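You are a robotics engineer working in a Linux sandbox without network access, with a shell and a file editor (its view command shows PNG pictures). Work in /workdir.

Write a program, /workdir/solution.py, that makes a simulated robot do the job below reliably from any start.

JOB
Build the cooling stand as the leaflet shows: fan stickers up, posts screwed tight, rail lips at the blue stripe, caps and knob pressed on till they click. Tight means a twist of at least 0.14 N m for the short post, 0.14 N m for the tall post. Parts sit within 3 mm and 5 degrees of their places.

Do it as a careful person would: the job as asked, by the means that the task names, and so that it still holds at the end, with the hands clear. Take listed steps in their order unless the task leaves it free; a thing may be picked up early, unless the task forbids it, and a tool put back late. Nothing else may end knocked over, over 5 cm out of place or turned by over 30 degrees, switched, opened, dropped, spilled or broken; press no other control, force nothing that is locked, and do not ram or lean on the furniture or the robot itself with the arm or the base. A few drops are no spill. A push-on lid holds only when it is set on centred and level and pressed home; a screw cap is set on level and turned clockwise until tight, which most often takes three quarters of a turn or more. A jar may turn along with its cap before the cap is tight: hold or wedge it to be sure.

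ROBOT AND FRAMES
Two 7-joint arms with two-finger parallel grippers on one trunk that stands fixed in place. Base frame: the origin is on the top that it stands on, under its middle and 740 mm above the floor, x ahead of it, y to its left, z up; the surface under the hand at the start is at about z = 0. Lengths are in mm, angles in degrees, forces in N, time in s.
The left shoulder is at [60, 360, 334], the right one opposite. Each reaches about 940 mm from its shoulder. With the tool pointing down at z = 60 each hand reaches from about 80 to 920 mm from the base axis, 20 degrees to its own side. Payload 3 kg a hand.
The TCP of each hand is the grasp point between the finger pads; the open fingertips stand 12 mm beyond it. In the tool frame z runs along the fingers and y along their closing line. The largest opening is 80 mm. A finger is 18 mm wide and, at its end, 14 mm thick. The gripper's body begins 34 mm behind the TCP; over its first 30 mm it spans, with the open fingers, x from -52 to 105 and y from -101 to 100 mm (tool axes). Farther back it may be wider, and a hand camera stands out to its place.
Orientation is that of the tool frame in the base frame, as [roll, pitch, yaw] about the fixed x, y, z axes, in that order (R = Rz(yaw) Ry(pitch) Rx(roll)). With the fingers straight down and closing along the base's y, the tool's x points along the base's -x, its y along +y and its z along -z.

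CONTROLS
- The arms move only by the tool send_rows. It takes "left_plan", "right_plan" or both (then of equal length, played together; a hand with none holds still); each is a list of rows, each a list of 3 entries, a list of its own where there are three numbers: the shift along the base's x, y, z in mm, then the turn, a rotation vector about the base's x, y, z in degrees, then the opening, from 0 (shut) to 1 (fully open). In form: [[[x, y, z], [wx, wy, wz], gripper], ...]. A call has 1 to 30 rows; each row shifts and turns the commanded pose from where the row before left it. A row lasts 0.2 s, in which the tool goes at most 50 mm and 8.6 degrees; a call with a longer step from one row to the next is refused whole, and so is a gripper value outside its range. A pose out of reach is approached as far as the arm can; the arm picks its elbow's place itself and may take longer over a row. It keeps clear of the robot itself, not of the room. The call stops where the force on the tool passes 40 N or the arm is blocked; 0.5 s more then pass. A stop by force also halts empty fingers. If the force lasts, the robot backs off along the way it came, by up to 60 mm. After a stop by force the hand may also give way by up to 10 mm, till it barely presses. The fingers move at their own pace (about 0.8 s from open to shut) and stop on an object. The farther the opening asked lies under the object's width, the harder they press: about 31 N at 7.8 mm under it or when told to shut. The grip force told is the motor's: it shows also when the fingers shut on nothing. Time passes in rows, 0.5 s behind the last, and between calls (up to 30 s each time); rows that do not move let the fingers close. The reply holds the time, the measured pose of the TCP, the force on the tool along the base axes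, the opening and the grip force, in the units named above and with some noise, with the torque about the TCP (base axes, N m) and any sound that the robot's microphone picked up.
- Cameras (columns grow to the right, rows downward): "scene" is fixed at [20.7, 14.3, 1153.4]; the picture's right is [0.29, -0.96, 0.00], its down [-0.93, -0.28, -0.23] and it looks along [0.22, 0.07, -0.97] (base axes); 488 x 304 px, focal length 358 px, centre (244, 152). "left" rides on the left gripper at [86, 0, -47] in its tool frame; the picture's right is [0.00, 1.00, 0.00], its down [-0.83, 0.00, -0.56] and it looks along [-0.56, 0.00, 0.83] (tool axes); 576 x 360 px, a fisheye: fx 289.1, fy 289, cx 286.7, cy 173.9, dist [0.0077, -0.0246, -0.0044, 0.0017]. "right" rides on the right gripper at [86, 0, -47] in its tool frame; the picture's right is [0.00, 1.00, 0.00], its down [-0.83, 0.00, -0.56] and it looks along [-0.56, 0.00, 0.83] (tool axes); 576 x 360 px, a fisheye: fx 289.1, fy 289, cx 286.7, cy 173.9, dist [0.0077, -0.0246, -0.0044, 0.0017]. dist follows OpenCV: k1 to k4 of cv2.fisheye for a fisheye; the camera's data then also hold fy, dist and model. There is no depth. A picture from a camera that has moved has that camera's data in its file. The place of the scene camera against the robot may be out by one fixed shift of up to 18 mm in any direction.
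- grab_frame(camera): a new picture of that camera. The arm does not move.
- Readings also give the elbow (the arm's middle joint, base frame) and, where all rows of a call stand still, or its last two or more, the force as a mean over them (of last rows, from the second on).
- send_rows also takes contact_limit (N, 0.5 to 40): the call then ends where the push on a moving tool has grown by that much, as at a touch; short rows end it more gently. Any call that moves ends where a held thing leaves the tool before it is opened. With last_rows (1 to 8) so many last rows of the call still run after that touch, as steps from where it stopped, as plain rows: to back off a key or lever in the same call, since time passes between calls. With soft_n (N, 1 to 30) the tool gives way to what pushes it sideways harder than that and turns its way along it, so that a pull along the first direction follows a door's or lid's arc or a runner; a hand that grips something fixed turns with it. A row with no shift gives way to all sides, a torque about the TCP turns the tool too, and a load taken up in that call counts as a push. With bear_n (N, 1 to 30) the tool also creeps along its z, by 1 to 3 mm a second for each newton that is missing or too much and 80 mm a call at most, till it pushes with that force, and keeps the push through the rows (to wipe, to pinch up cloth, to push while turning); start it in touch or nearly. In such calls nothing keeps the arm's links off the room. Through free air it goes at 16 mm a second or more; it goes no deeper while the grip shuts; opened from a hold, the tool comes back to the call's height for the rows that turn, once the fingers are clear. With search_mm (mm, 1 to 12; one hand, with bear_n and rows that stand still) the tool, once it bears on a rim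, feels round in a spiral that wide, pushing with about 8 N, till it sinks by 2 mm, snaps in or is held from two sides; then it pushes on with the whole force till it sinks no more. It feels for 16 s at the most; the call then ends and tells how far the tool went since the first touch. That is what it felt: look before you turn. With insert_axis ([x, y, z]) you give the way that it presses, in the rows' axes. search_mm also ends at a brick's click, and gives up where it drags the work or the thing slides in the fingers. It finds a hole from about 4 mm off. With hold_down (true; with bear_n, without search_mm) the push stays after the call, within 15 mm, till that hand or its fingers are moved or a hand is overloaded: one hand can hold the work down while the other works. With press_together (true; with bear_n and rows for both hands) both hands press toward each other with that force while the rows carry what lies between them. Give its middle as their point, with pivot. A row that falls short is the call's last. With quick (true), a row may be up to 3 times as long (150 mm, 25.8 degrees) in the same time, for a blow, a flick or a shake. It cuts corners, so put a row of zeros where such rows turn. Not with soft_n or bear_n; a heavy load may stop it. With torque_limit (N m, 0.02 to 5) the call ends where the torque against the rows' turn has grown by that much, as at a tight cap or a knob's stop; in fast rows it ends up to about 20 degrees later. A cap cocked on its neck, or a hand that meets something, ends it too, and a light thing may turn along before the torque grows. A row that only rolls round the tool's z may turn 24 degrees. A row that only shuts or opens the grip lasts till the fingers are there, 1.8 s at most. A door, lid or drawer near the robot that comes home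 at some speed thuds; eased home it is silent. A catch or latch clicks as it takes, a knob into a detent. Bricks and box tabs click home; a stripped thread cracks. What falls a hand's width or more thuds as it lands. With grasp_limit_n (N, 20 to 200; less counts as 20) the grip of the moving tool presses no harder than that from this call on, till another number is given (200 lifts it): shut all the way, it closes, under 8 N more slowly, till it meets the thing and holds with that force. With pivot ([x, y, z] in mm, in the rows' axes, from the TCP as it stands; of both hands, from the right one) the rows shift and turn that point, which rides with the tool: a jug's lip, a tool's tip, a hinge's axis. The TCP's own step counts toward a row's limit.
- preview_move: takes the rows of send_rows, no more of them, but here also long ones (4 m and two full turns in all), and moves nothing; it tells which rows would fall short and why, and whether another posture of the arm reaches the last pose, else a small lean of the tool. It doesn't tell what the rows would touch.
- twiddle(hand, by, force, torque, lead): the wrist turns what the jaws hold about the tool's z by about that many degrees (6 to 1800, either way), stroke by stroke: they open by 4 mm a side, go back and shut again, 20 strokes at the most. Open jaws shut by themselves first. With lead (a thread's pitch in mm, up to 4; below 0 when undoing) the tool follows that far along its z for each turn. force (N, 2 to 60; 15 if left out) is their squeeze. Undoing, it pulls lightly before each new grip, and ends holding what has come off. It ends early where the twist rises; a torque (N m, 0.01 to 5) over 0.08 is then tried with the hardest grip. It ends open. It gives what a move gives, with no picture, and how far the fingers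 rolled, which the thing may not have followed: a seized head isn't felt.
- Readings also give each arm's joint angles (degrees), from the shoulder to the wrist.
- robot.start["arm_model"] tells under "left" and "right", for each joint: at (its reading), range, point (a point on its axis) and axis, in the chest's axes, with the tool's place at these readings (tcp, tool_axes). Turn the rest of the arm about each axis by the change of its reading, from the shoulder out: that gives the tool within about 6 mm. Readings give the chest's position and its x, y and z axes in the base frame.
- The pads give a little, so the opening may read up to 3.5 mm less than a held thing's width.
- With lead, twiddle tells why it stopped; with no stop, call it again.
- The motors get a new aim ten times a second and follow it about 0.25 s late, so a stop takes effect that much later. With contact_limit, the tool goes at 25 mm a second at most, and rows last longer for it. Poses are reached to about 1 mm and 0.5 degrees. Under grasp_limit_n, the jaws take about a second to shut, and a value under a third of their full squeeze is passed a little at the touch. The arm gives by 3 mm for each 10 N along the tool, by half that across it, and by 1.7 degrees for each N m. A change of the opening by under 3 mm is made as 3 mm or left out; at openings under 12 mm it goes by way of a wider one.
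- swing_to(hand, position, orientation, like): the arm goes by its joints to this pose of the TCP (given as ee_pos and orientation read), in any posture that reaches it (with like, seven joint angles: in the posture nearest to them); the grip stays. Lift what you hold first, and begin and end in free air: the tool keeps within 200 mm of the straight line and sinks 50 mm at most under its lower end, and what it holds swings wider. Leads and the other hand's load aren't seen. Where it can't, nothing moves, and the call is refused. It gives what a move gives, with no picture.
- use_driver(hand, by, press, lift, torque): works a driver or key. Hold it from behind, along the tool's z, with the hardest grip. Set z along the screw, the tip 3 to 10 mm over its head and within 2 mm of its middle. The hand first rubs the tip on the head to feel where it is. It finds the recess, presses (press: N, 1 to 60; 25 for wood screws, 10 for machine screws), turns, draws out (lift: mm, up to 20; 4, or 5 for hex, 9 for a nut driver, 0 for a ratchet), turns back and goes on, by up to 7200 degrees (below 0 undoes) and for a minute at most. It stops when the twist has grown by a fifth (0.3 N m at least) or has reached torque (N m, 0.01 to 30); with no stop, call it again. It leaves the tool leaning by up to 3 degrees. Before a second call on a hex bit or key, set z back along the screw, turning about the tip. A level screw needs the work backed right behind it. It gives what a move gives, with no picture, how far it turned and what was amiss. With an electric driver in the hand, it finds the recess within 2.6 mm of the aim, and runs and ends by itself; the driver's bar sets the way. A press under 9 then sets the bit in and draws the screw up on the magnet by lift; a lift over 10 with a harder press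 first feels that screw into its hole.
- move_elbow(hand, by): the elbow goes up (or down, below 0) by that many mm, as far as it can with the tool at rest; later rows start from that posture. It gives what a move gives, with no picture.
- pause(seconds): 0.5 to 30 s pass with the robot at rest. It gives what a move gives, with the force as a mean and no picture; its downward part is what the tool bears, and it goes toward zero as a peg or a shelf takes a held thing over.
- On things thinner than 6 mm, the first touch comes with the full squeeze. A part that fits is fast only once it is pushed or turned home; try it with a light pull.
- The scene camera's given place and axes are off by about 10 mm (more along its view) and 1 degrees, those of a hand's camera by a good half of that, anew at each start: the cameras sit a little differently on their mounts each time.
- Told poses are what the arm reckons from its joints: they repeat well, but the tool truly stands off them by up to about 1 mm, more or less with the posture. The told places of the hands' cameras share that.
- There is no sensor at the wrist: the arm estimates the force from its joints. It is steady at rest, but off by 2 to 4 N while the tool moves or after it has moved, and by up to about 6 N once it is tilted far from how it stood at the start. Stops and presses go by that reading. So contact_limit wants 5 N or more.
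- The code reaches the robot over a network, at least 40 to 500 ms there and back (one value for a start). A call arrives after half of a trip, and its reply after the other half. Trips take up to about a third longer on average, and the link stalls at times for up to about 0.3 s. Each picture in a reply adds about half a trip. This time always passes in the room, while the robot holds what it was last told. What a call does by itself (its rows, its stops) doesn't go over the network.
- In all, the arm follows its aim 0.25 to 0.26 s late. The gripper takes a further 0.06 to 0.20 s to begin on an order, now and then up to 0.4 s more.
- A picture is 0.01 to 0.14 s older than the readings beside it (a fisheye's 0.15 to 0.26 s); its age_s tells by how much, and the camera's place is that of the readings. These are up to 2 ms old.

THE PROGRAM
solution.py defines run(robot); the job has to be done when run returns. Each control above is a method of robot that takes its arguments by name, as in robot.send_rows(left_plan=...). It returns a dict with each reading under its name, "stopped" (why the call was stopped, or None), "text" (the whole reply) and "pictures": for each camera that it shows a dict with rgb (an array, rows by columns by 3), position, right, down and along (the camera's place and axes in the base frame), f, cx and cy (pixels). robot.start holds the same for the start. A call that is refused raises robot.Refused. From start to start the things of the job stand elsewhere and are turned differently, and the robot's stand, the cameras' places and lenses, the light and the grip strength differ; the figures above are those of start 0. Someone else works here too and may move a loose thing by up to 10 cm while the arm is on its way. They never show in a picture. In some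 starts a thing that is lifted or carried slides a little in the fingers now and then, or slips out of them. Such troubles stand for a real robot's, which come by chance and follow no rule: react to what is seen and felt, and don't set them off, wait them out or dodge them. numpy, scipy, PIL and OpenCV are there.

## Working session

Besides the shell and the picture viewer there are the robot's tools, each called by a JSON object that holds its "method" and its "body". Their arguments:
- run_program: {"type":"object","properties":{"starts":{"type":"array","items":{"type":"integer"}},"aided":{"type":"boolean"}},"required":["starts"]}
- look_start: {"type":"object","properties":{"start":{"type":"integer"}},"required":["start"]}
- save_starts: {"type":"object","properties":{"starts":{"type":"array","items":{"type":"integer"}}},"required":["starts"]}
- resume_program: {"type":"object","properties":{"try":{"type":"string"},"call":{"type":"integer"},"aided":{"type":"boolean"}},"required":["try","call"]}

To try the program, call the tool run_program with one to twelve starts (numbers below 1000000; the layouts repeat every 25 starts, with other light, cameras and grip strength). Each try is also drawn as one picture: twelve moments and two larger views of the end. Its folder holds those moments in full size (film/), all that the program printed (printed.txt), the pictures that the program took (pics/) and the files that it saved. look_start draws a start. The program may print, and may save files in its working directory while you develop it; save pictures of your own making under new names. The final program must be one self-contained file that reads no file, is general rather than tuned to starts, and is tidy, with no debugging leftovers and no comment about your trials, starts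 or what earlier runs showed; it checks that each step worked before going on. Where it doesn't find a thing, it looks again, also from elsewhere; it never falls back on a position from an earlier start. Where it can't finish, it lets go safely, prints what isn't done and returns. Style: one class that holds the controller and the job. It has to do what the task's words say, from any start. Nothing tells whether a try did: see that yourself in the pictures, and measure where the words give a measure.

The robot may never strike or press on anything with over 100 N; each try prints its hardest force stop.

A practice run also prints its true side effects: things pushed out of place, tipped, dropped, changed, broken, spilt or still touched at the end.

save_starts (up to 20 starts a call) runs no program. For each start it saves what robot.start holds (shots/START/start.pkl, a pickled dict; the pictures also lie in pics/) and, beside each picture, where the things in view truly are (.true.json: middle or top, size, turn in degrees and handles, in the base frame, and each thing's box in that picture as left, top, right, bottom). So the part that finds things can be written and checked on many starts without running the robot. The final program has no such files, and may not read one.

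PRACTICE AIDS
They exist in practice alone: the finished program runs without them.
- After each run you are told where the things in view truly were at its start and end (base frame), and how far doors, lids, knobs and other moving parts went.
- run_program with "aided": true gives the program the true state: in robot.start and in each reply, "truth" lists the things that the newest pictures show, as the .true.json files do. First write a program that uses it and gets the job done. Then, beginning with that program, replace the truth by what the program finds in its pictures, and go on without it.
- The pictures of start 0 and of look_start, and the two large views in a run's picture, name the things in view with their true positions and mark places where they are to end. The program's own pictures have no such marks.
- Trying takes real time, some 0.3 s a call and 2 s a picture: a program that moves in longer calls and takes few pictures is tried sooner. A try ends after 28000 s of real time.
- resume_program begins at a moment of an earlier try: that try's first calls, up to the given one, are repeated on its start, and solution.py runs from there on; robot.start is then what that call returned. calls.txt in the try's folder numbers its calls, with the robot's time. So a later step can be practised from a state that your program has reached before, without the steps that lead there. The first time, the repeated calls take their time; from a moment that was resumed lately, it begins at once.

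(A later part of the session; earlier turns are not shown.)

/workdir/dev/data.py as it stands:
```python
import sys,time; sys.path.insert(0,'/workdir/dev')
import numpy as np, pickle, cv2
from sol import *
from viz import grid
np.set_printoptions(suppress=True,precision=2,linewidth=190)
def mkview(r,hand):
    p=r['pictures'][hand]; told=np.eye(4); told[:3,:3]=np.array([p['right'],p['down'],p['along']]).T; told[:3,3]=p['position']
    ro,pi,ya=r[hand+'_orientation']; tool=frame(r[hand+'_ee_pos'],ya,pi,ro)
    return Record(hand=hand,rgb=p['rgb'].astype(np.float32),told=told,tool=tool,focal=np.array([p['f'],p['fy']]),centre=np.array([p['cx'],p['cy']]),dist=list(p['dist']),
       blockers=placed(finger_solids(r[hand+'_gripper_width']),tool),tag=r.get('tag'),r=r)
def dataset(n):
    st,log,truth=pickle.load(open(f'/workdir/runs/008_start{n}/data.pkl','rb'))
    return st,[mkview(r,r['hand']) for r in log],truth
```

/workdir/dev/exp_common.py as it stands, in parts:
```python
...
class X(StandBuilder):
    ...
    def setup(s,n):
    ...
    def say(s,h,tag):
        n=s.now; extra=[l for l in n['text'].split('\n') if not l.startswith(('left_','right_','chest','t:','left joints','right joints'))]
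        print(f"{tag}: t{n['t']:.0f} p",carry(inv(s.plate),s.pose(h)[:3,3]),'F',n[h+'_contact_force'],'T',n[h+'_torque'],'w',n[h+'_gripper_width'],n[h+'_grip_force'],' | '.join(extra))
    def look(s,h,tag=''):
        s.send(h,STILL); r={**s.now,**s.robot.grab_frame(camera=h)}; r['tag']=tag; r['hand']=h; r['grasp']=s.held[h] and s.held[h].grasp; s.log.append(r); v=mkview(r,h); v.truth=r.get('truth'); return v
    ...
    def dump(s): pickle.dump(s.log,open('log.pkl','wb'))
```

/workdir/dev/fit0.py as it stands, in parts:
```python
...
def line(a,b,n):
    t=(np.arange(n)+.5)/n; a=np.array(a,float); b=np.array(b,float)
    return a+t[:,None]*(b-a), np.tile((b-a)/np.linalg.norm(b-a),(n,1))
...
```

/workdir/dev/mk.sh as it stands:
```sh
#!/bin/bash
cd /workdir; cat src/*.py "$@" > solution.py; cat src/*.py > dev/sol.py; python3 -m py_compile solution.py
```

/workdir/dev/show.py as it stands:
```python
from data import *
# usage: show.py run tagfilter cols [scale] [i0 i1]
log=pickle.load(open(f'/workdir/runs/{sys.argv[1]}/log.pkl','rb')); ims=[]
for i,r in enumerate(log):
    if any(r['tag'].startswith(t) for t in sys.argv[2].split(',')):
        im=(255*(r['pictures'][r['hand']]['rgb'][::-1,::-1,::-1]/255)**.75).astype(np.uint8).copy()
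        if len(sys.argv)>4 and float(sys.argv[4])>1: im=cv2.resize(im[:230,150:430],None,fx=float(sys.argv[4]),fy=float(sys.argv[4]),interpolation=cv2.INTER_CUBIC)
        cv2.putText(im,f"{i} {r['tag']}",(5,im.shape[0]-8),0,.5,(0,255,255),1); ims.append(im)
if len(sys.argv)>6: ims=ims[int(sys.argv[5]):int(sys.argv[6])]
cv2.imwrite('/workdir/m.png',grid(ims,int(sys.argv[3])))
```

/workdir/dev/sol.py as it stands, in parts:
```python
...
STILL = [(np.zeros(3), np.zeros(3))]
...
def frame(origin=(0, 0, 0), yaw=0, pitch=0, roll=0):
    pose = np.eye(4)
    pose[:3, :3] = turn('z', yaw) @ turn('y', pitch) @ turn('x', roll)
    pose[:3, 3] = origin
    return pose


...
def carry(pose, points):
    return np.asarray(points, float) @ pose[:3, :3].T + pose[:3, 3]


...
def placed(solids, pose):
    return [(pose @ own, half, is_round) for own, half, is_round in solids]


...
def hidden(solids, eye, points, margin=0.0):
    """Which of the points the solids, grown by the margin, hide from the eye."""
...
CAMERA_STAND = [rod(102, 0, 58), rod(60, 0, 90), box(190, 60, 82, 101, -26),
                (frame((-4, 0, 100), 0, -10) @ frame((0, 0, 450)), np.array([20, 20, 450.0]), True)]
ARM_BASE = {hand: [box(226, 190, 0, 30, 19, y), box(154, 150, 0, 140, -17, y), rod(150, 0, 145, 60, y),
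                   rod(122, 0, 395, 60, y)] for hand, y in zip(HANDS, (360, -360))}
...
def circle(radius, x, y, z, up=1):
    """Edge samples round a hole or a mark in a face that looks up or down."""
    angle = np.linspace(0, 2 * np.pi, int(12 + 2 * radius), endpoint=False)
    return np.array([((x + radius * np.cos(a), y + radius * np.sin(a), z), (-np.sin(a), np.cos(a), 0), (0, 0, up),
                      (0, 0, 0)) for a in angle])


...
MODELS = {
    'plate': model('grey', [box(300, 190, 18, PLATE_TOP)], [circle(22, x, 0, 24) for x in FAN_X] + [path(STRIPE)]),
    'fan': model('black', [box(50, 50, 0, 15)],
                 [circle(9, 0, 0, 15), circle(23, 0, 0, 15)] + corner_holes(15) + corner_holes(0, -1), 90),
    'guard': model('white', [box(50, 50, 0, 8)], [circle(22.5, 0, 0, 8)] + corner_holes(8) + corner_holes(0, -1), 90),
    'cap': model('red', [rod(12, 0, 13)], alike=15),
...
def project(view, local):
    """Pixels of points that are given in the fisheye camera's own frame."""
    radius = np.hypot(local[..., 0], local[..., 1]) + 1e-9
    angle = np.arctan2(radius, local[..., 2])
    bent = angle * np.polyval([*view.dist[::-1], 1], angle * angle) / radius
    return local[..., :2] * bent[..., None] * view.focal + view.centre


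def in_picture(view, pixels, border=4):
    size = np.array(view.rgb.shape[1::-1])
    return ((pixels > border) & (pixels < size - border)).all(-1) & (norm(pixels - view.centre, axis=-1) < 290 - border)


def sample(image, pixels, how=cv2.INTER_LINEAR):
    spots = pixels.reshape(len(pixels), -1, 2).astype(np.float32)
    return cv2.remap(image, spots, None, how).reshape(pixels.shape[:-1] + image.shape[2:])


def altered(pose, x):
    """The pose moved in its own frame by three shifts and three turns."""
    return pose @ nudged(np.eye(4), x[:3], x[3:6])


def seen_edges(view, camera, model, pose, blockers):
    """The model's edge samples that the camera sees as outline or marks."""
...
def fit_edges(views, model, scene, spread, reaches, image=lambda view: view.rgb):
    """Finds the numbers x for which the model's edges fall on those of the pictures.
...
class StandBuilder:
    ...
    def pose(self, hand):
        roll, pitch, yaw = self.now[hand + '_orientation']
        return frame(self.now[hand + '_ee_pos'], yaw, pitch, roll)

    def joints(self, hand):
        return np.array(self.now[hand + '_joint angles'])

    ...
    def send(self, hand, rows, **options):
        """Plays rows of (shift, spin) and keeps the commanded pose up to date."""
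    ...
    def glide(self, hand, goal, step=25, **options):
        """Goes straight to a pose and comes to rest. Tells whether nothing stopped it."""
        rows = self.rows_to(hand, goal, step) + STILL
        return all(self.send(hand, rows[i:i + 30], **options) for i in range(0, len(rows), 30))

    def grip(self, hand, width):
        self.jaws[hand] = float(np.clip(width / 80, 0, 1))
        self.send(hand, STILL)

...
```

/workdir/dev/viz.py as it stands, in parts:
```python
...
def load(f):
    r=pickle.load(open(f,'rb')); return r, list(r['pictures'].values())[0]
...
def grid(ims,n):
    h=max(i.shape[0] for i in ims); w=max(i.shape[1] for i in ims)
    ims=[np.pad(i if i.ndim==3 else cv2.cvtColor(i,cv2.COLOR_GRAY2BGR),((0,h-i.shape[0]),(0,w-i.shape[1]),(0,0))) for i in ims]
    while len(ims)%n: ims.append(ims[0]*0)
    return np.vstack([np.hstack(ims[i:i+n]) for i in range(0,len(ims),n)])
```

```bash
cd /workdir; head -22 runs/016_start1/printed.txt | cut -c1-330; cd dev; python3 show.py 016_start1 over,down,done 5 1.25
```

```text
===== knob
  part [-0.61  0.27  0.  ] 0.63 82
closed: t18 p [-126.12  138.32   14.1 ] F [0.2, 0.6, 0.4] T [-0.06, 0.02, 0.05] w 19.0 33.2 
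  hand [-1.14  0.58 -0.46 -0.18 -0.19  0.  ] [0.58 0.36 0.39 0.95 0.93 1.  ] 1.0 40  plate [-0.55  0.08  0.03  0.02  0.    0.01] 0.89 246
  hand [-0.3   0.26 -0.36 -0.09 -0.02  0.  ] [0.58 0.36 0.37 0.94 0.93 1.  ] 1.0 39  plate [-0.43  0.09  0.06  0.03 -0.01 -0.07] 0.75 202
above: t36 p [126.61  -0.37  54.62] F [0.2, 0.4, 0.5] T [-0.13, 0.01, 0.08] w 19.0 33.3 
  home z 40.19973112035238
down: t38 p [127.27  -0.9   49.72] F [1.2, 0.2, -0.9] T [-0.11, 0.23, 0.02] w 19.0 32.8 stopped in row 5 (right hand): the force on the tool changed by as much as was asked; the commanded pose now lies on the row's line, as far along as the tool got
bear: t41 p [128.08  -0.1   37.61] F [-2.2, -7.5, 29.6] T [-0.1, 0.15, 0.0] w 18.6 33.1 heard: snap
[('cooler plate', [0.0, 54.0], 173.0, 0), ('speed knob', [26.0, 42.0], 23.0, 0)]
===== short post
  part [0.24 0.18 0.17] 0.77 132
closed: t71 p [-126.38  236.83   17.55] F [0.4, -1.2, -0.8] T [0.15, 0.05, -0.08] w 23.9 32.7 
table: t92 p [-124.66  223.35   34.66] F [-0.2, 3.8, 1.1] T [-0.34, 0.08, 0.19] w 23.9 32.9 stopped in row 7 (right hand): the force on the tool changed by as much as was asked; the commanded pose now lies on the row's line, as far along as the tool got
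  vs plan -0.5
  part [-0.45 -0.39  0.  ] 0.67 137
closed: t123 p [-122.25  227.56   36.96] F [0.3, 0.2, 0.7] T [-0.19, 0.04, -0.02] w 23.9 32.9 
  hand [ 0.78  0.26 -0.76  0.26 -0.1  -0.01] [0.34 0.2  0.33 0.38 0.85 1.  ] 0.75 88  plate [ 0.41  0.59 -0.18 -0.01  0.    0.23] 0.93 421
  hand [-0.07 -0.23 -0.19 -0.15  0.07 -0.01] [0.34 0.19 0.32 0.39 0.86 1.  ] 0.72 89  plate [ 0.71  0.53 -0.14  0.01 -0.    0.13] 0.9 314
above: t141 p [-126.92  -72.42   75.06] F [1.1, -0.9, 0.6] T [0.0, 0.03, 0.07] w 23.9 33.1 
  home z 61.59592189820173
down: t143 p [-127.78  -72.83   65.36] F [-0.4, -0.9, 0.9] T [0.14, -0.12, 0.13] w 23.9 33.0 stopped in row 7 (left hand): the force on the tool changed by as much as was asked; the commanded pose now lies on the row's line, as far along as the tool got
```

View /workdir/m.png

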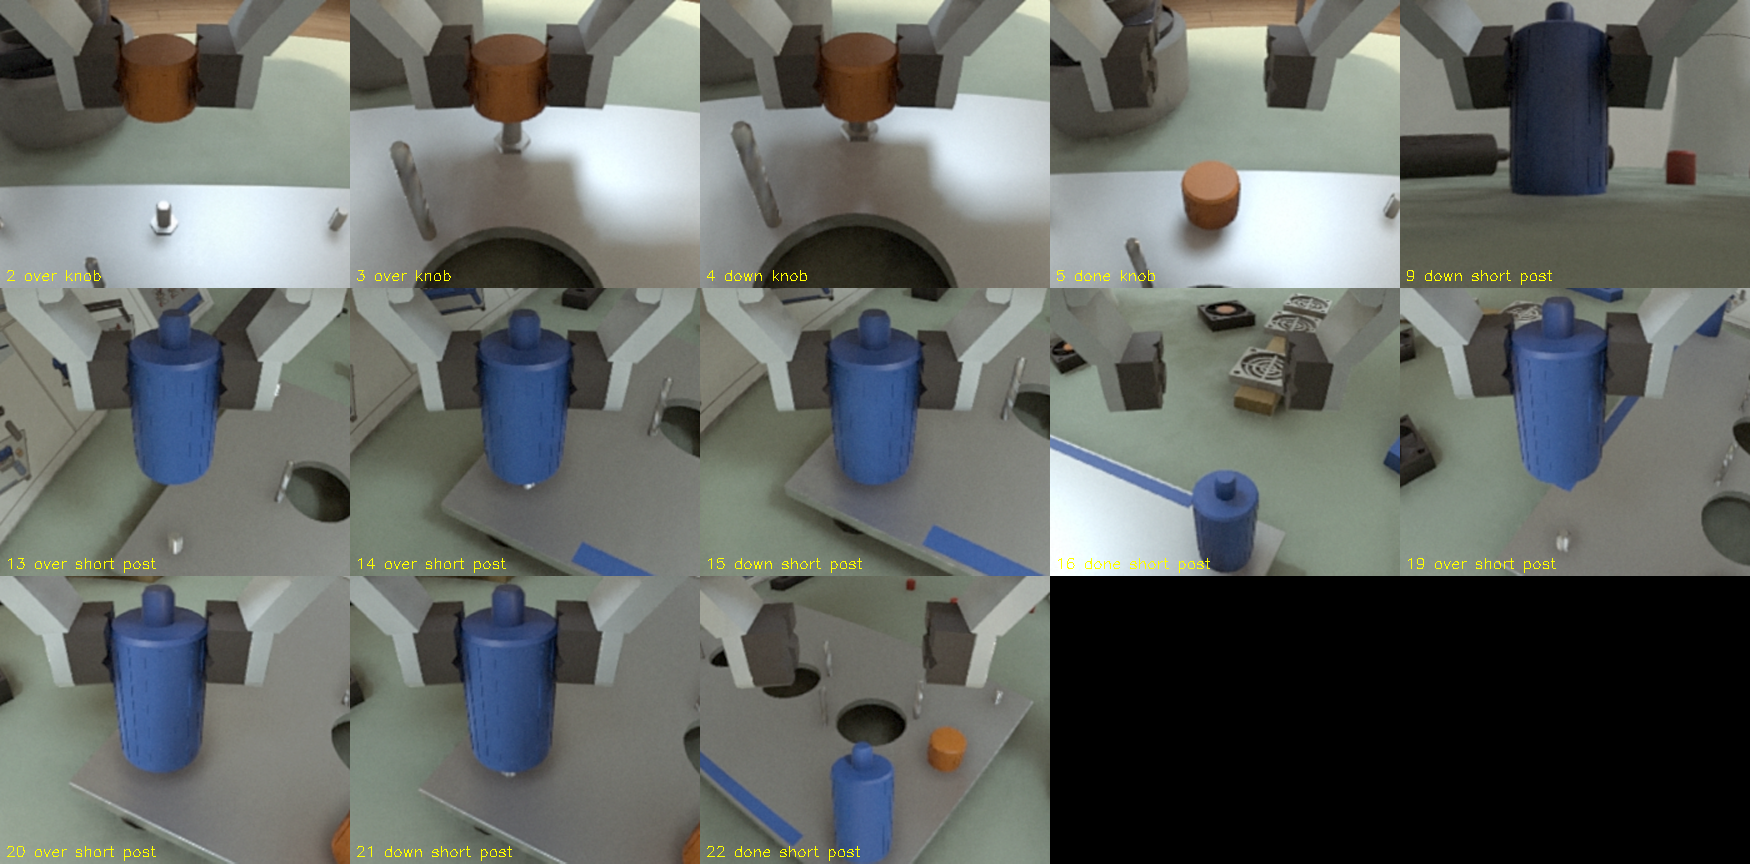

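```bash
cd /workdir/dev; cat >> data.py <<'E'
def overlay(v,cam,items,scale=3,crop=(150,130,430,360),gamma=.75):
    im=(255*(np.clip(v.rgb[:,:,::-1],0,255)/255)**gamma).astype(np.uint8)
    im=cv2.resize(im,None,fx=scale,fy=scale,interpolation=cv2.INTER_CUBIC)
    for m,P,bl in items:
        e=seen_edges(v,cam,m,P,bl)
        for p in project(v,carry(inv(cam)@P,e[:,0])): cv2.circle(im,tuple(np.round(((p+.5)*scale-.5)*4).astype(int)),4,(0,255,255),-1,shift=2)
    if crop: im=im[int(crop[1]*scale):int(crop[3]*scale),int(crop[0]*scale):int(crop[2]*scale)]
    return im[::-1,::-1].copy()
E
cat > t17.py <<'E'
from data import *
log=pickle.load(open('/workdir/runs/016_start1/log.pkl','rb')); cal=pickle.load(open('cal.pkl','rb')); ims=[]
for i in (12,14,18,19,20):
    r=log[i]; h=r['hand']; v=mkview(r,h); cam=v.told@cal[1,h][1]; m=MODELS['short post']; G=log[12 if i<15 else 18]['grasp']
    f=fit_edges([v],m,lambda x,v:(cam,v.tool@altered(G,x)),[2,2,3,2,2,0],(8,6,4,3,2,2)); P=v.tool@altered(G,f.x)
    bl=v.blockers; v.blockers=bl+placed(m.solids,P)
    g=fit_edges([v],MODELS['plate'],lambda x,v:(cam,altered(cal[1,h][0],x)),[4,4,.3,.1,.1,2],(14,10,8,6,4,3,2,2))
    print(i,r['tag'],f.x,f.share,'|',g.x,g.doubt,g.share)
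    if i in (14,19,20): ims.append(overlay(v,cam,[(m,P,bl),(MODELS['plate'],altered(cal[1,h][0],g.x),v.blockers)],2,(130,20,440,360)))
cv2.imwrite('/workdir/m.png',grid(ims,3))
E
python3 t17.py
```

```text
12 held short post [ 1.12  0.16 -0.97  0.12  0.37  0.  ] 0.7954545454545454 | [0. 0. 0. 0. 0. 0.] [4.  4.  0.3 0.1 0.1 2. ] 0.0
14 over short post [ 0.66 -0.01 -0.96 -0.1   0.31  0.  ] 0.7272727272727273 | [ 0.29  0.62 -0.1   0.02 -0.    0.07] [0.16 0.18 0.16 0.08 0.09 0.1 ] 0.9044585987261147
18 held short post [-0.91  1.38 -0.92  0.43  0.17  0.  ] 0.8024691358024691 | [ 1.41 -3.64 -0.05  0.05  0.    0.34] [0.48 0.98 0.26 0.09 0.1  0.95] 0.9107142857142857
19 over short post [ 0.42 -0.7  -2.96  0.11 -0.22  0.  ] 0.8279569892473119 | [-0.31 -0.92 -0.53 -0.01 -0.02  0.73] [0.15 0.14 0.16 0.09 0.07 0.08] 0.8098591549295775
20 over short post [ 0.26 -0.95 -2.72 -0.03 -0.23  0.  ] 0.8387096774193549 | [-1.76 -0.39 -0.64 -0.04 -0.04  0.35] [0.2  0.2  0.17 0.09 0.07 0.11] 0.6206896551724138
```

View /workdir/m.png

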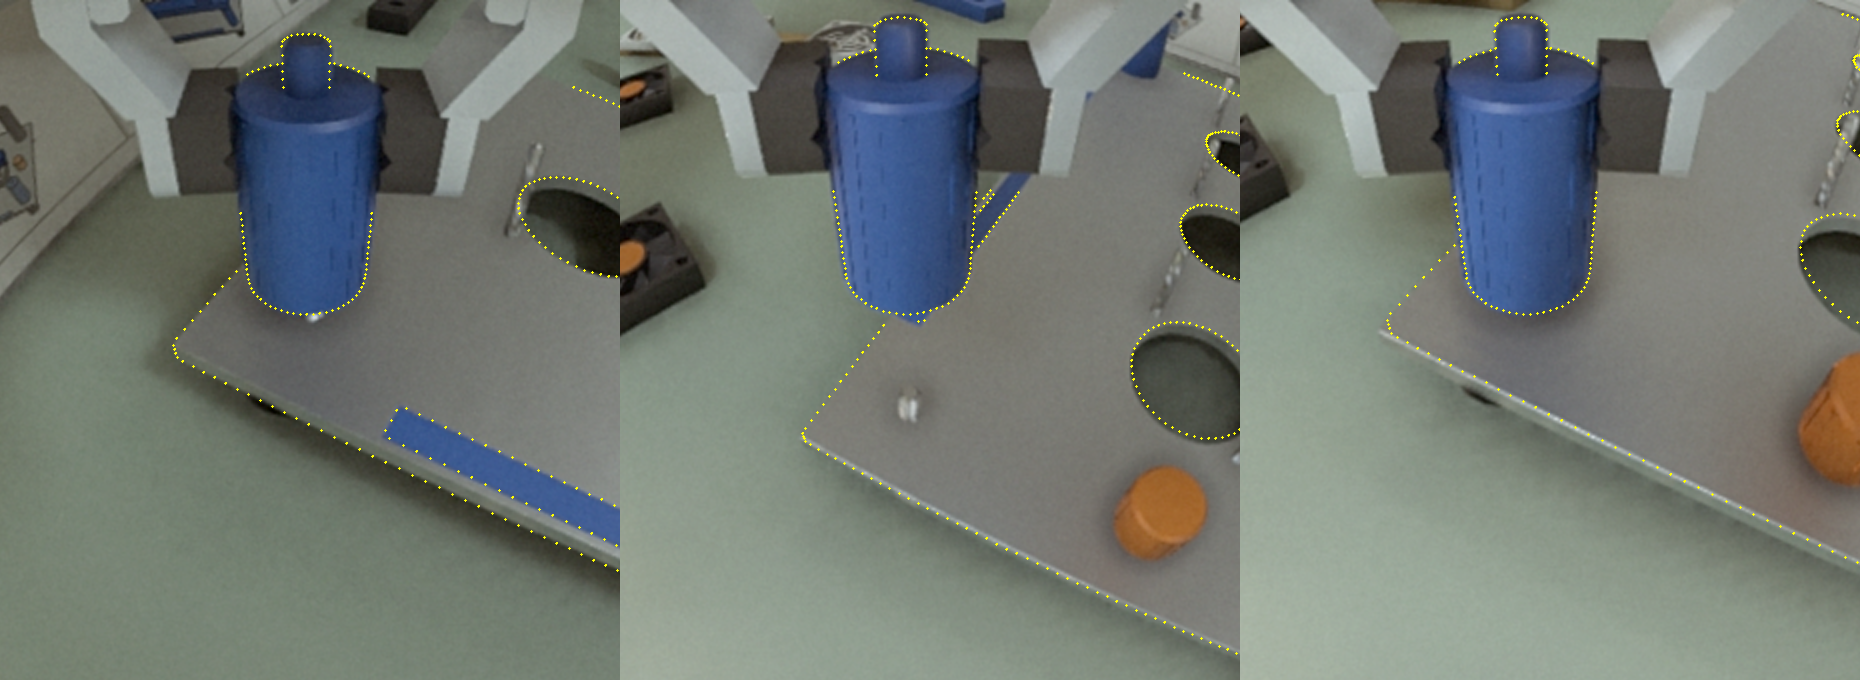

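```bash
cd /workdir; grep -n -B3 -A2 twiddle runs/016_start1/calls.txt | cut -c1-200; grep -A1 twiddle runs/016_start1/calls.log | cut -c1-300; cat > dev/exp_post2.py <<'E'
def run(robot):
    s=X(robot); s.setup(1); s.wall=-800; h='left'; s.jaws[h]=0.; T=s.pose(h); print(s.joints(h))
    def z(tag):
        v=s.look(h,tag); print('   ',[(t['name'],t['centre'],t['foot_top_z'],t['yaw'],t['tilt']) for t in v.truth or [] if norm(np.array(t['centre'][:2])-T[:2,3])<10 or 'plate' in t['name']])
    try:
        s.send(h,STILL*3); s.say(h,'start')
        for k in range(16):
            for i in range(2):
                ok=s.send(h,[(np.zeros(3),np.array([0,0,-7.5]))]*8+STILL*2,torque_limit=.3); s.say(h,f' turn {k}.{i}')
                if not ok: break
            if not ok:
                s.send(h,STILL*3); s.say(h,' rest'); z('stop')
                for j in range(8):
                    s.send(h,[(np.zeros(3),np.array([0,0,-2.]))]*1+STILL*3); s.say(h,' more')
                z('more'); return
            s.grip(h,35); s.glide(h,T); s.say(h,' back')
            if k%3==0: z('back')
            s.grip(h,0)
    finally: s.dump()
E
dev/mk.sh dev/exp_common.py dev/exp_post2.py
```

```text
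99-99 142.8 s send_rows
100-100 143.7 s send_rows
101-101 143.8 s grab_frame
102:102 206.2 s twiddle
103-103 207.5 s send_rows
104-104 209.0 s send_rows
106 twiddle {'hand': 'left', 'by': 1080, 'force': 20, 'torque': 0.25, 'lead': 1.0}
     t206.2 [389.8, 99.9, 62.2] [179.6, -0.1, -67.9] F[1.4, 0.0, -0.1] T[0.05, 0.1, 0.07] w37.6 g0.1 q[-20, 25, 49, 148, -50, 24, -174] fingers rolled: 1080.0 | strokes: 7
```

{"method": "resume_program", "body": {"try": "016_start1", "call": 101, "aided": true}}

```text
start 1: the program ran to its end; ended at 307 s after 79 calls; force stops 0; side effects: cool post is still touched; picture: runs/017_start1/film.png
truly, at the start (base frame, mm): cooler plate middle [256.0, 40.0, 27.0], turned 173.0 degrees; small fan middle [158.0, 265.0, 8.0], turned 60.0 degrees; fan guard middle [360.0, 270.0, 16.0], turned -90.0 degrees; small fan middle [278.0, 383.0, 8.0], turned -47.0 degrees; fan guard middle [358.0, 368.0, 16.0], turned -88.0 degrees; fan guard middle [360.0, 440.0, 16.0], turned -90.0 degrees; lipped rail middle [528.0, 346.0, 14.0], turned -112.0 degrees; plain rail middle [440.0, -275.0, 7.0], turned -90.0 degrees; pin cap middle [290.0, -216.0, 7.0], turned -32.0 degrees; pin cap middle [325.0, -433.0, 7.0], turned 15.0 degrees; short post middle [354.0, -201.0, 13.0], turned -90.0 degrees; short post middle [291.0, -150.0, 26.0], turned -76.0 degrees; tall post middle [357.0, -330.0, 13.0], turned 177.0 degrees; tall post middle [226.0, -411.0, 13.0], turned -11.0 degrees; speed knob middle [365.0, -113.0, 8.0], turned -103.0 degrees; leaflet middle [582.0, -36.0, 133.0], turned -91.0 degrees
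truly, at the end (base frame, mm): cooler plate middle [256.0, 40.0, 27.0], turned 173.0 degrees; small fan middle [158.0, 265.0, 8.0], turned 60.0 degrees; fan guard middle [360.0, 270.0, 16.0], turned -90.0 degrees; small fan middle [278.0, 383.0, 8.0], turned -47.0 degrees; fan guard middle [358.0, 368.0, 16.0], turned -88.0 degrees; small fan middle [116.0, 515.0, 8.0], turned 55.0 degrees; fan guard middle [360.0, 440.0, 16.0], turned -90.0 degrees; lipped rail middle [528.0, 346.0, 14.0], turned -112.0 degrees; plain rail middle [440.0, -275.0, 7.0], turned -90.0 degrees; pin cap middle [70.0, -91.0, 7.0], turned -118.0 degrees; pin cap middle [290.0, -216.0, 7.0], turned -32.0 degrees; pin cap middle [183.0, -221.0, 7.0], turned -14.0 degrees; pin cap middle [221.0, -193.0, 7.0], turned 92.0 degrees; pin cap middle [145.0, -267.0, 7.0], turned 37.0 degrees; pin cap middle [325.0, -433.0, 7.0], turned 15.0 degrees; short post middle [391.0, 97.0, 50.0], turned 98.0 degrees
9 33.1 
 back: t245 p [-127.17  -72.06   65.3 ] F [0.6, 0.2, 0.4] T [0.0, 0.04, -0.04] w 35.0 0.1 
 turn 8.0: t250 p [-126.97  -72.04   65.1 ] F [0.1, -0.9, 1.1] T [0.12, -0.09, 0.08] w 23.9 32.6 
 turn 8.1: t252 p [-126.96  -72.14   64.9 ] F [0.4, 0.2, 2.1] T [0.16, -0.2, 0.0] w 23.9 32.9 
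 back: t257 p [-127.38  -71.99   65.  ] F [0.7, -1.0, 1.7] T [0.03, 0.03, 0.09] w 35.0 0.1 
 turn 9.0: t261 p [-126.98  -71.94   64.8 ] F [1.1, -0.9, 1.4] T [0.03, -0.05, 0.14] w 23.9 32.6 
 turn 9.1: t265 p [-126.76  -72.11   64.6 ] F [0.9, -0.6, 1.1] T [0.08, 0.02, 0.02] w 23.9 33.6 
 back: t271 p [-127.34  -72.28   65.1 ] F [0.4, -1.6, 1.0] T [0.2, 0.1, 0.09] w 35.0 0.2 
    [('cooler plate', [256.0, 40.0, 27.0], [0.0, 54.0], 173.0, 0), ('short post', [391.0, 97.0, 50.0], [25.0, 76.0], -21.0, 0)]
 turn 10.0: t275 p [-127.15  -72.26   65.  ] F [2.1, -1.3, 1.1] T [0.09, 0.07, -0.02] w 23.9 33.2 
 turn 10.1: t279 p [-127.05  -72.25   64.8 ] F [0.8, 0.2, -0.1] T [0.14, 0.0, 0.01] w 23.9 33.6 
 back: t284 p [-127.09  -71.85   65.2 ] F [-0.3, -1.7, 0.9] T [0.26, -0.05, -0.02] w 35.0 0.0 
 turn 11.0: t289 p [-126.88  -71.93   65.1 ] F [0.4, -0.9, 0.4] T [0.22, -0.08, -0.02] w 23.9 33.1 
 turn 11.1: t292 p [-126.75  -72.21   65.  ] F [-0.5, -0.2, 2.2] T [0.13, -0.09, -0.03] w 23.9 33.5 stopped in row 8 (left hand): the torque grew by the amount asked; the commanded pose is now the measured one
 rest: t293 p [-126.75  -72.21   65.  ] F [-0.1, -0.5, 1.7] T [0.14, -0.1, -0.01] w 23.9 32.8 
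    [('cooler plate', [256.0, 40.0, 27.0], [0.0, 54.0], 173.0, 0), ('short post', [391.0, 97.0, 50.0], [24.0, 75.0], 106.0, 0)]
 more: t296 p [-126.75  -72.21   65.  ] F [0.1, -0.4, 1.3] T [0.12, -0.01, 0.35] w 23.9 33.0 
 more: t297 p [-126.75  -72.21   64.9 ] F [0.2, -0.6, 0.8] T [0.19, 0.05, 0.42] w 23.9 32.5 
 more: t299 p [-126.75  -72.21   64.9 ] F [-0.4, -0.9, 0.8] T [0.2, 0.0, 0.42] w 23.9 32.9 
 more: t300 p [-126.75  -72.21   64.9 ] F [-1.2, -1.1, 0.5] T [0.13, -0.09, 0.45] w 23.9 32.9 
 more: t302 p [-126.85  -72.22   64.9 ] F [-0.2, -0.7, 0.0] T [0.1, -0.05, 0.52] w 23.9 33.0 
 more: t303 p [-126.64  -72.3    64.9 ] F [-1.4, 0.0, 0.4] T [0.02, -0.08, 0.49] w 23.9 32.7 
 more: t304 p [-126.74  -72.31   65.  ] F [-0.5, -1.1, 0.8] T [0.14, -0.07, 0.45] w 23.9 33.2 
 more: t306 p [-126.85  -72.22   65.  ] F [-0.4, -0.5, 0.4] T [0.01, -0.02, 0.41] w 23.9 33.0 
    [('cooler plate', [256.0, 40.0, 27.0], [0.0, 54.0], 173.0, 0), ('short post', [391.0, 97.0, 50.0], [24.0, 75.0], 98.0, 0)]
```

```bash
cd /workdir; head -36 runs/017_start1/printed.txt | cut -c1-150
```

```text
[ 39.2  13.8  -0.6 151.2   0.6  14.9 -28.8]
start: t144 p [-127.26  -72.17   65.1 ] F [0.0, -0.3, 1.7] T [-0.01, -0.06, 0.05] w 23.9 33.3 
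 turn 0.0: t148 p [-127.16  -72.16   64.9 ] F [1.0, -1.8, 0.7] T [0.16, 0.09, 0.1] w 23.9 32.9 
 turn 0.1: t150 p [-127.05  -72.25   64.7 ] F [0.7, -0.7, 1.9] T [0.06, -0.06, 0.11] w 23.9 32.8 
 back: t155 p [-127.53  -72.41   65.  ] F [0.4, 0.6, 2.1] T [-0.05, 0.05, 0.05] w 35.0 0.0 
    [('cooler plate', [256.0, 40.0, 27.0], [0.0, 54.0], 173.0, 0), ('short post', [391.0, 97.0, 53.0], [28.0, 79.0], -21.0, 0)]
 turn 1.0: t160 p [-127.16  -72.16   64.9 ] F [-0.1, -1.4, 2.0] T [0.18, -0.07, 0.16] w 23.9 33.6 
 turn 1.1: t163 p [-127.05  -72.25   64.8 ] F [0.6, -1.1, 1.6] T [0.07, 0.13, 0.08] w 23.9 32.6 
 back: t168 p [-127.78  -72.03   65.3 ] F [-0.4, -0.5, 2.0] T [-0.08, -0.09, 0.02] w 35.0 0.1 
 turn 2.0: t173 p [-126.98  -71.94   65.1 ] F [0.0, -1.3, 1.1] T [0.02, -0.13, 0.09] w 23.9 32.7 
 turn 2.1: t176 p [-126.85  -72.22   64.9 ] F [-0.5, 0.5, 0.7] T [-0.11, -0.11, 0.08] w 23.9 33.0 
 back: t181 p [-127.43  -72.39   64.8 ] F [-0.2, 0.3, 1.8] T [-0.18, -0.12, 0.18] w 35.0 0.1 
 turn 3.0: t185 p [-127.34  -72.28   64.7 ] F [1.4, -0.9, 1.6] T [0.17, 0.0, 0.05] w 23.9 33.5 
 turn 3.1: t188 p [-127.13  -72.36   64.5 ] F [1.2, 0.3, 1.0] T [0.0, 0.06, 0.08] w 23.9 33.1 
 back: t194 p [-127.32  -72.48   65.3 ] F [0.2, 0.3, 0.9] T [-0.2, -0.06, 0.1] w 35.0 0.1 
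    [('cooler plate', [256.0, 40.0, 27.0], [0.0, 54.0], 173.0, 0), ('short post', [391.0, 97.0, 52.0], [27.0, 78.0], -21.0, 0)]
 turn 4.0: t199 p [-127.12  -72.46   65.1 ] F [0.8, -1.1, 0.8] T [0.05, -0.08, 0.17] w 23.9 32.7 
 turn 4.1: t201 p [-127.01  -72.55   64.9 ] F [-0.4, -0.2, 1.5] T [0.12, -0.21, 0.08] w 23.9 33.0 
 back: t206 p [-127.12  -71.65   65.  ] F [-0.8, -1.3, 1.7] T [0.08, -0.15, 0.1] w 35.0 0.1 
 turn 5.0: t210 p [-126.6   -71.79   64.9 ] F [-2.6, 0.3, 2.3] T [0.03, -0.13, 0.02] w 23.9 33.6 
 turn 5.1: t213 p [-126.53  -72.39   64.4 ] F [-3.7, -1.7, 0.4] T [0.03, -0.14, 0.13] w 23.9 32.6 
 back: t218 p [-127.22  -72.47   64.9 ] F [0.5, -1.2, 0.9] T [0.03, -0.04, 0.08] w 35.0 0.0 
 turn 6.0: t222 p [-126.95  -72.24   65.1 ] F [0.6, -1.6, 0.3] T [0.2, -0.05, 0.04] w 23.9 33.4 
 turn 6.1: t226 p [-127.05  -72.25   64.9 ] F [0.2, -1.1, 0.6] T [0.11, -0.11, 0.11] w 23.9 32.9 
 back: t231 p [-127.3   -71.78   65.  ] F [0.7, -1.9, 0.2] T [0.25, 0.02, 0.11] w 35.0 0.1 
    [('cooler plate', [256.0, 40.0, 27.0], [0.0, 54.0], 173.0, 0), ('short post', [391.0, 97.0, 51.0], [26.0, 77.0], -22.0, 0)]
 turn 7.0: t236 p [-126.71  -71.7    64.8 ] F [1.4, -0.5, 0.3] T [0.12, 0.03, 0.05] w 23.9 32.8 
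 turn 7.1: t239 p [-126.69  -71.9    64.6 ] F [1.5, -1.7, 0.4] T [0.15, 0.04, 0.16] w 23.9 33.1 
 back: t245 p [-127.17  -72.06   65.3 ] F [0.6, 0.2, 0.4] T [0.0, 0.04, -0.04] w 35.0 0.1 
 turn 8.0: t250 p [-126.97  -72.04   65.1 ] F [0.1, -0.9, 1.1] T [0.12, -0.09, 0.08] w 23.9 32.6 
 turn 8.1: t252 p [-126.96  -72.14   64.9 ] F [0.4, 0.2, 2.1] T [0.16, -0.2, 0.0] w 23.9 32.9 
 back: t257 p [-127.38  -71.99   65.  ] F [0.7, -1.0, 1.7] T [0.03, 0.03, 0.09] w 35.0 0.1 
 turn 9.0: t261 p [-126.98  -71.94   64.8 ] F [1.1, -0.9, 1.4] T [0.03, -0.05, 0.14] w 23.9 32.6 
 turn 9.1: t265 p [-126.76  -72.11   64.6 ] F [0.9, -0.6, 1.1] T [0.08, 0.02, 0.02] w 23.9 33.6 
 back: t271 p [-127.34  -72.28   65.1 ] F [0.4, -1.6, 1.0] T [0.2, 0.1, 0.09] w 35.0 0.2 
    [('cooler plate', [256.0, 40.0, 27.0], [0.0, 54.0], 173.0, 0), ('short post', [391.0, 97.0, 50.0], [25.0, 76.0], -21.0, 0)]
```

```bash
cd /workdir
cd dev; cat > t18.py <<'E'
from data import *
import matplotlib; matplotlib.use('Agg'); import matplotlib.pyplot as plt
NAMES={'small fan':'fan','fan guard':'guard','pin cap':'cap','speed knob':'knob','cooler plate':'plate'}
cal=pickle.load(open('cal.pkl','rb')); D={}
for n in (1,4,11,13,14,16,22,23):
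    st,V,T=dataset(n)
    for v in V:
        cam=v.told@cal[n,v.hand][1]; L=np.log(cv2.GaussianBlur(v.rgb,(0,0),.8)+6); lg=np.log(cv2.GaussianBlur(v.rgb,(0,0),2)+6)
        g=np.array([(x,y,0) for x in range(0,700,12) for y in range(-540,560,12)],float); px=project(v,carry(inv(cam),g)); ok=in_picture(v,px)&~hidden(v.blockers+CAMERA_STAND+ARM_BASE['left']+ARM_BASE['right'],cam[:3,3],g)
        c=sample(lg,px[ok]); gr=c[:,1]-(c[:,0]+c[:,2])/2; sel=gr>np.percentile(gr,45); tab=np.median(c[sel]-c[sel][:,1:2],0)+np.median(c[sel][:,1])
        def add(k,pts):
            px=project(v,carry(inv(cam),pts)); ok=in_picture(v,px)&~hidden(v.blockers+CAMERA_STAND+ARM_BASE['left']+ARM_BASE['right'],cam[:3,3],pts,3)&(norm(pts[:,:2]-cam[:2,3],axis=1)<cam[2,3]*.9)
            if ok.any():
                for a in sample(L,px[ok])-tab: D.setdefault(k,[]).append((a[1]-(a[0]+a[2])/2,a[0]-a[2],a.mean()))
        add('table',g[ok][sel][::40]); 
        if v is V[0] or v is V[-1]: print(n,v.hand,np.exp(tab).round(),round(tab[1]-(tab[0]+tab[2])/2,3),round(tab[0]-tab[2],3))
        for t in T:
            k=NAMES.get(t['name'],t['name']); P=frame(t['centre'][:2]+[t['foot_top_z'][1]],t['yaw'])
            pts={'fan':[(24,10,0),(-24,-10,0),(15,0,0)],'guard':[(23.5,10,0),(-23.5,-10,0)],'plate':[(0,55,-30),(-110,-50,-30),(110,50,-30)],'lipped rail':[(0,0,-14),(60,0,-14)],'plain rail':[(0,0,0),(90,0,0)],'cap':[(0,0,-3)],'knob':[(0,0,-2)]}.get(k,[(0,0,-12)])
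            if k!='leaflet': add(k,carry(P,pts))
            if k=='fan': add('sticker',carry(P,[(0,0,0)]))
            if k=='plate': add('stripe',carry(P,[(0,-89,-30),(60,-89,-30)]))
f,a=plt.subplots(1,2,figsize=(17,8))
for (k,d),c in zip(sorted(D.items(),key=lambda o:o[0]!='table'),plt.cm.tab20(np.arange(20))):
    d=np.array(d); c={'table':'g','cap':'r','knob':'orange','sticker':'gold','fan':'k','plain rail':'brown','tall post':'purple','short post':'b','lipped rail':'c','stripe':'deepskyblue','guard':'pink','plate':'grey'}[k]
    a[0].scatter(d[:,1],d[:,0],s=5,c=c,label=k); a[1].scatter(d[:,2],d[:,0],s=5,c=c)
a[0].legend(); a[0].set_xlabel('r-b'); a[1].set_xlabel('bright'); a[0].grid(); a[1].grid(); plt.tight_layout(); plt.savefig('/workdir/m.png')
E
python3 t18.py
```

```text
Traceback (most recent call last):
  File "/workdir/dev/t18.py", line 2, in <module>
    import matplotlib; matplotlib.use('Agg'); import matplotlib.pyplot as plt
    ^^^^^^^^^^^^^^^^^
ModuleNotFoundError: No module named 'matplotlib'
```

View /workdir/m.png

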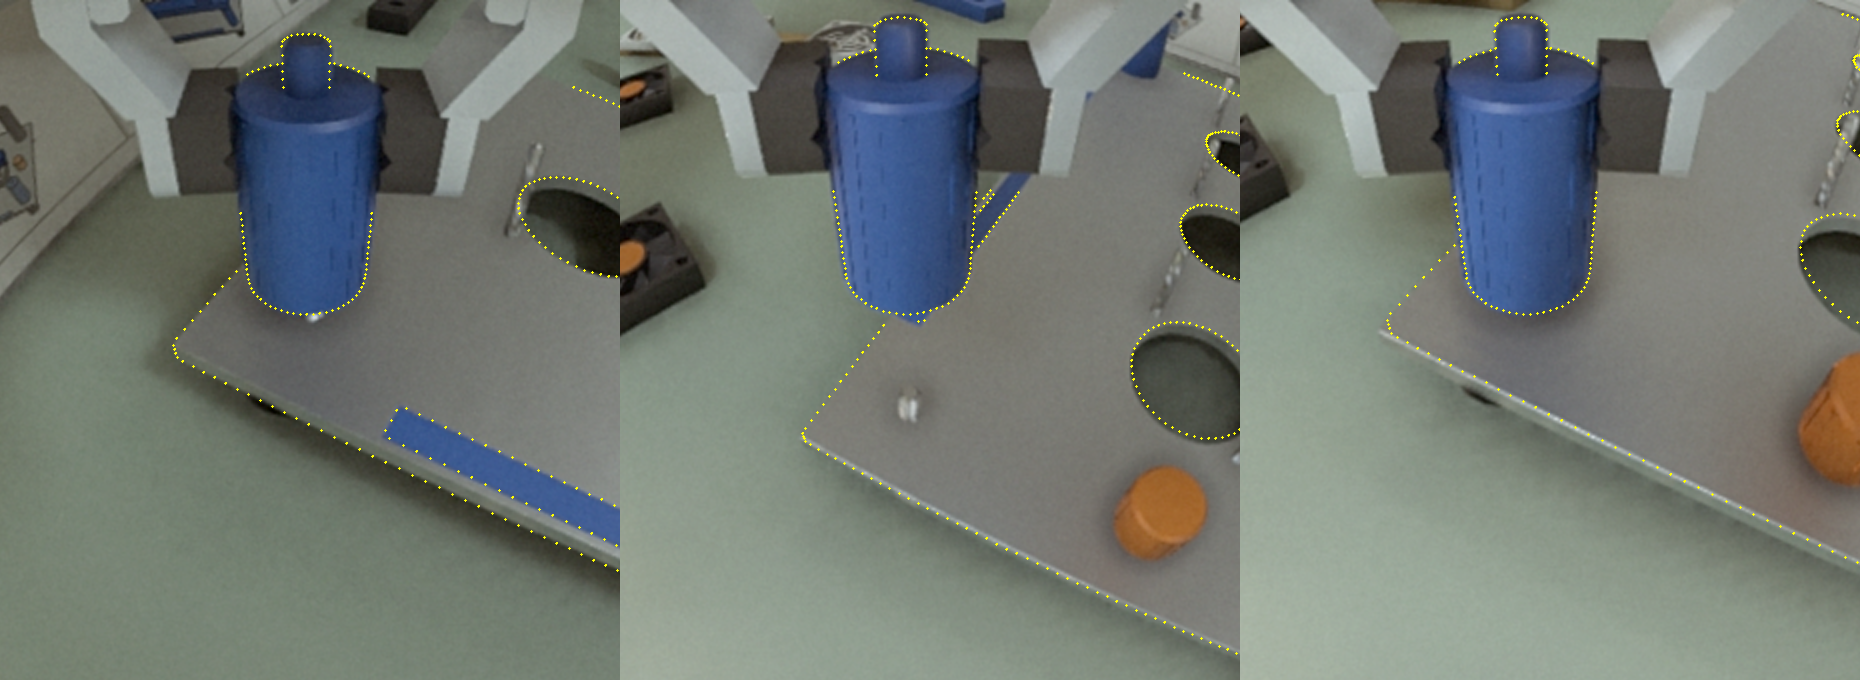

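```bash
cd /workdir/dev; python3 - <<'E'
s=open('t18.py').read().replace("import matplotlib; matplotlib.use('Agg'); import matplotlib.pyplot as plt\n","")
s=s[:s.index("f,a=plt")]+'''
im=np.full((700,1500,3),255,np.uint8); C={'table':(0,170,0),'cap':(0,0,255),'knob':(0,140,255),'sticker':(0,220,230),'fan':(0,0,0),'plain rail':(30,70,140),'tall post':(160,0,160),'short post':(255,0,0),'lipped rail':(200,200,0),'stripe':(255,180,120),'guard':(200,160,255),'plate':(140,140,140)}
Y=lambda g:int(200-g*600); X1=lambda r:int(350+r*190); X2=lambda b:int(1170+b*200)
for g in np.arange(-.8,.31,.1): cv2.line(im,(0,Y(g)),(1500,Y(g)),(225,)*3); cv2.putText(im,f'{g:.1f}',(0,Y(g)),0,.4,0)
for r in np.arange(-1.5,2.1,.5):
    for X in (X1,X2): cv2.line(im,(X(r),0),(X(r),700),(225,)*3); cv2.putText(im,f'{r:.1f}',(X(r),695),0,.4,0)
for i,(k,c) in enumerate(C.items()):
    cv2.putText(im,k,(60,450+18*i),0,.5,c,2); print(k,np.percentile(D[k],[2,50,98],axis=0).T.round(2).tolist())
    for g,r,b in D[k]: cv2.circle(im,(X1(r),Y(g)),2,c,-1); cv2.circle(im,(X2(b),Y(g)),2,c,-1)
cv2.imwrite('/workdir/m.png',im)
'''
open('t18.py','w').write(s)
E
python3 t18.py
```

```text
1 left [83. 92. 77.] 0.133 0.072
1 right [ 97. 105.  91.] 0.116 0.064
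4 left [76. 80. 65.] 0.125 0.157
4 right [86. 92. 79.] 0.117 0.081
11 left [103. 113.  97.] 0.121 0.057
11 right [93. 97. 84.] 0.102 0.102
13 left [70. 70. 58.] 0.099 0.198
13 right [75. 78. 65.] 0.115 0.146
14 left [102. 108.  92.] 0.108 0.103
14 right [100. 106.  93.] 0.101 0.066
16 left [101. 108.  97.] 0.087 0.037
16 right [104. 112. 100.] 0.097 0.031
22 left [118. 118.  96.] 0.101 0.2
22 right [111. 116.  97.] 0.114 0.131
23 left [117. 123. 111.] 0.083 0.051
23 right [100. 105.  95.] 0.075 0.05
table [[-0.02, -0.0, 0.03], [-0.08, -0.0, 0.27], [-1.04, 0.01, 0.56]]
cap [[-0.57, -0.5, -0.34], [0.47, 1.07, 1.3], [-0.94, -0.54, -0.02]]
knob [[-0.1, 0.05, 0.12], [0.89, 1.46, 1.63], [-0.73, -0.33, -0.08]]
sticker [[-0.1, 0.02, 0.2], [0.91, 1.44, 1.82], [-0.82, -0.16, 0.18]]
fan [[-0.21, -0.1, -0.01], [-0.05, 0.13, 0.43], [-2.33, -1.1, -0.18]]
plain rail [[-0.17, -0.13, -0.08], [-0.01, 0.09, 0.18], [-1.36, -1.01, -0.86]]
tall post [[-0.15, -0.12, -0.1], [-0.0, 0.11, 0.21], [-1.31, -1.13, -0.65]]
short post [[-0.24, -0.2, -0.16], [-1.29, -1.08, -0.74], [-0.99, -0.46, -0.08]]
lipped rail [[-0.23, -0.2, -0.11], [-1.19, -1.08, -0.93], [-0.59, -0.33, 0.17]]
stripe [[-0.24, -0.2, -0.12], [-1.19, -0.96, -0.48], [-0.63, -0.15, 0.28]]
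guard [[-0.1, -0.08, -0.07], [-0.05, 0.03, 0.15], [-0.15, 0.24, 0.85]]
plate [[-0.11, -0.09, -0.07], [-0.22, -0.05, 0.07], [-0.3, 0.07, 0.82]]
```

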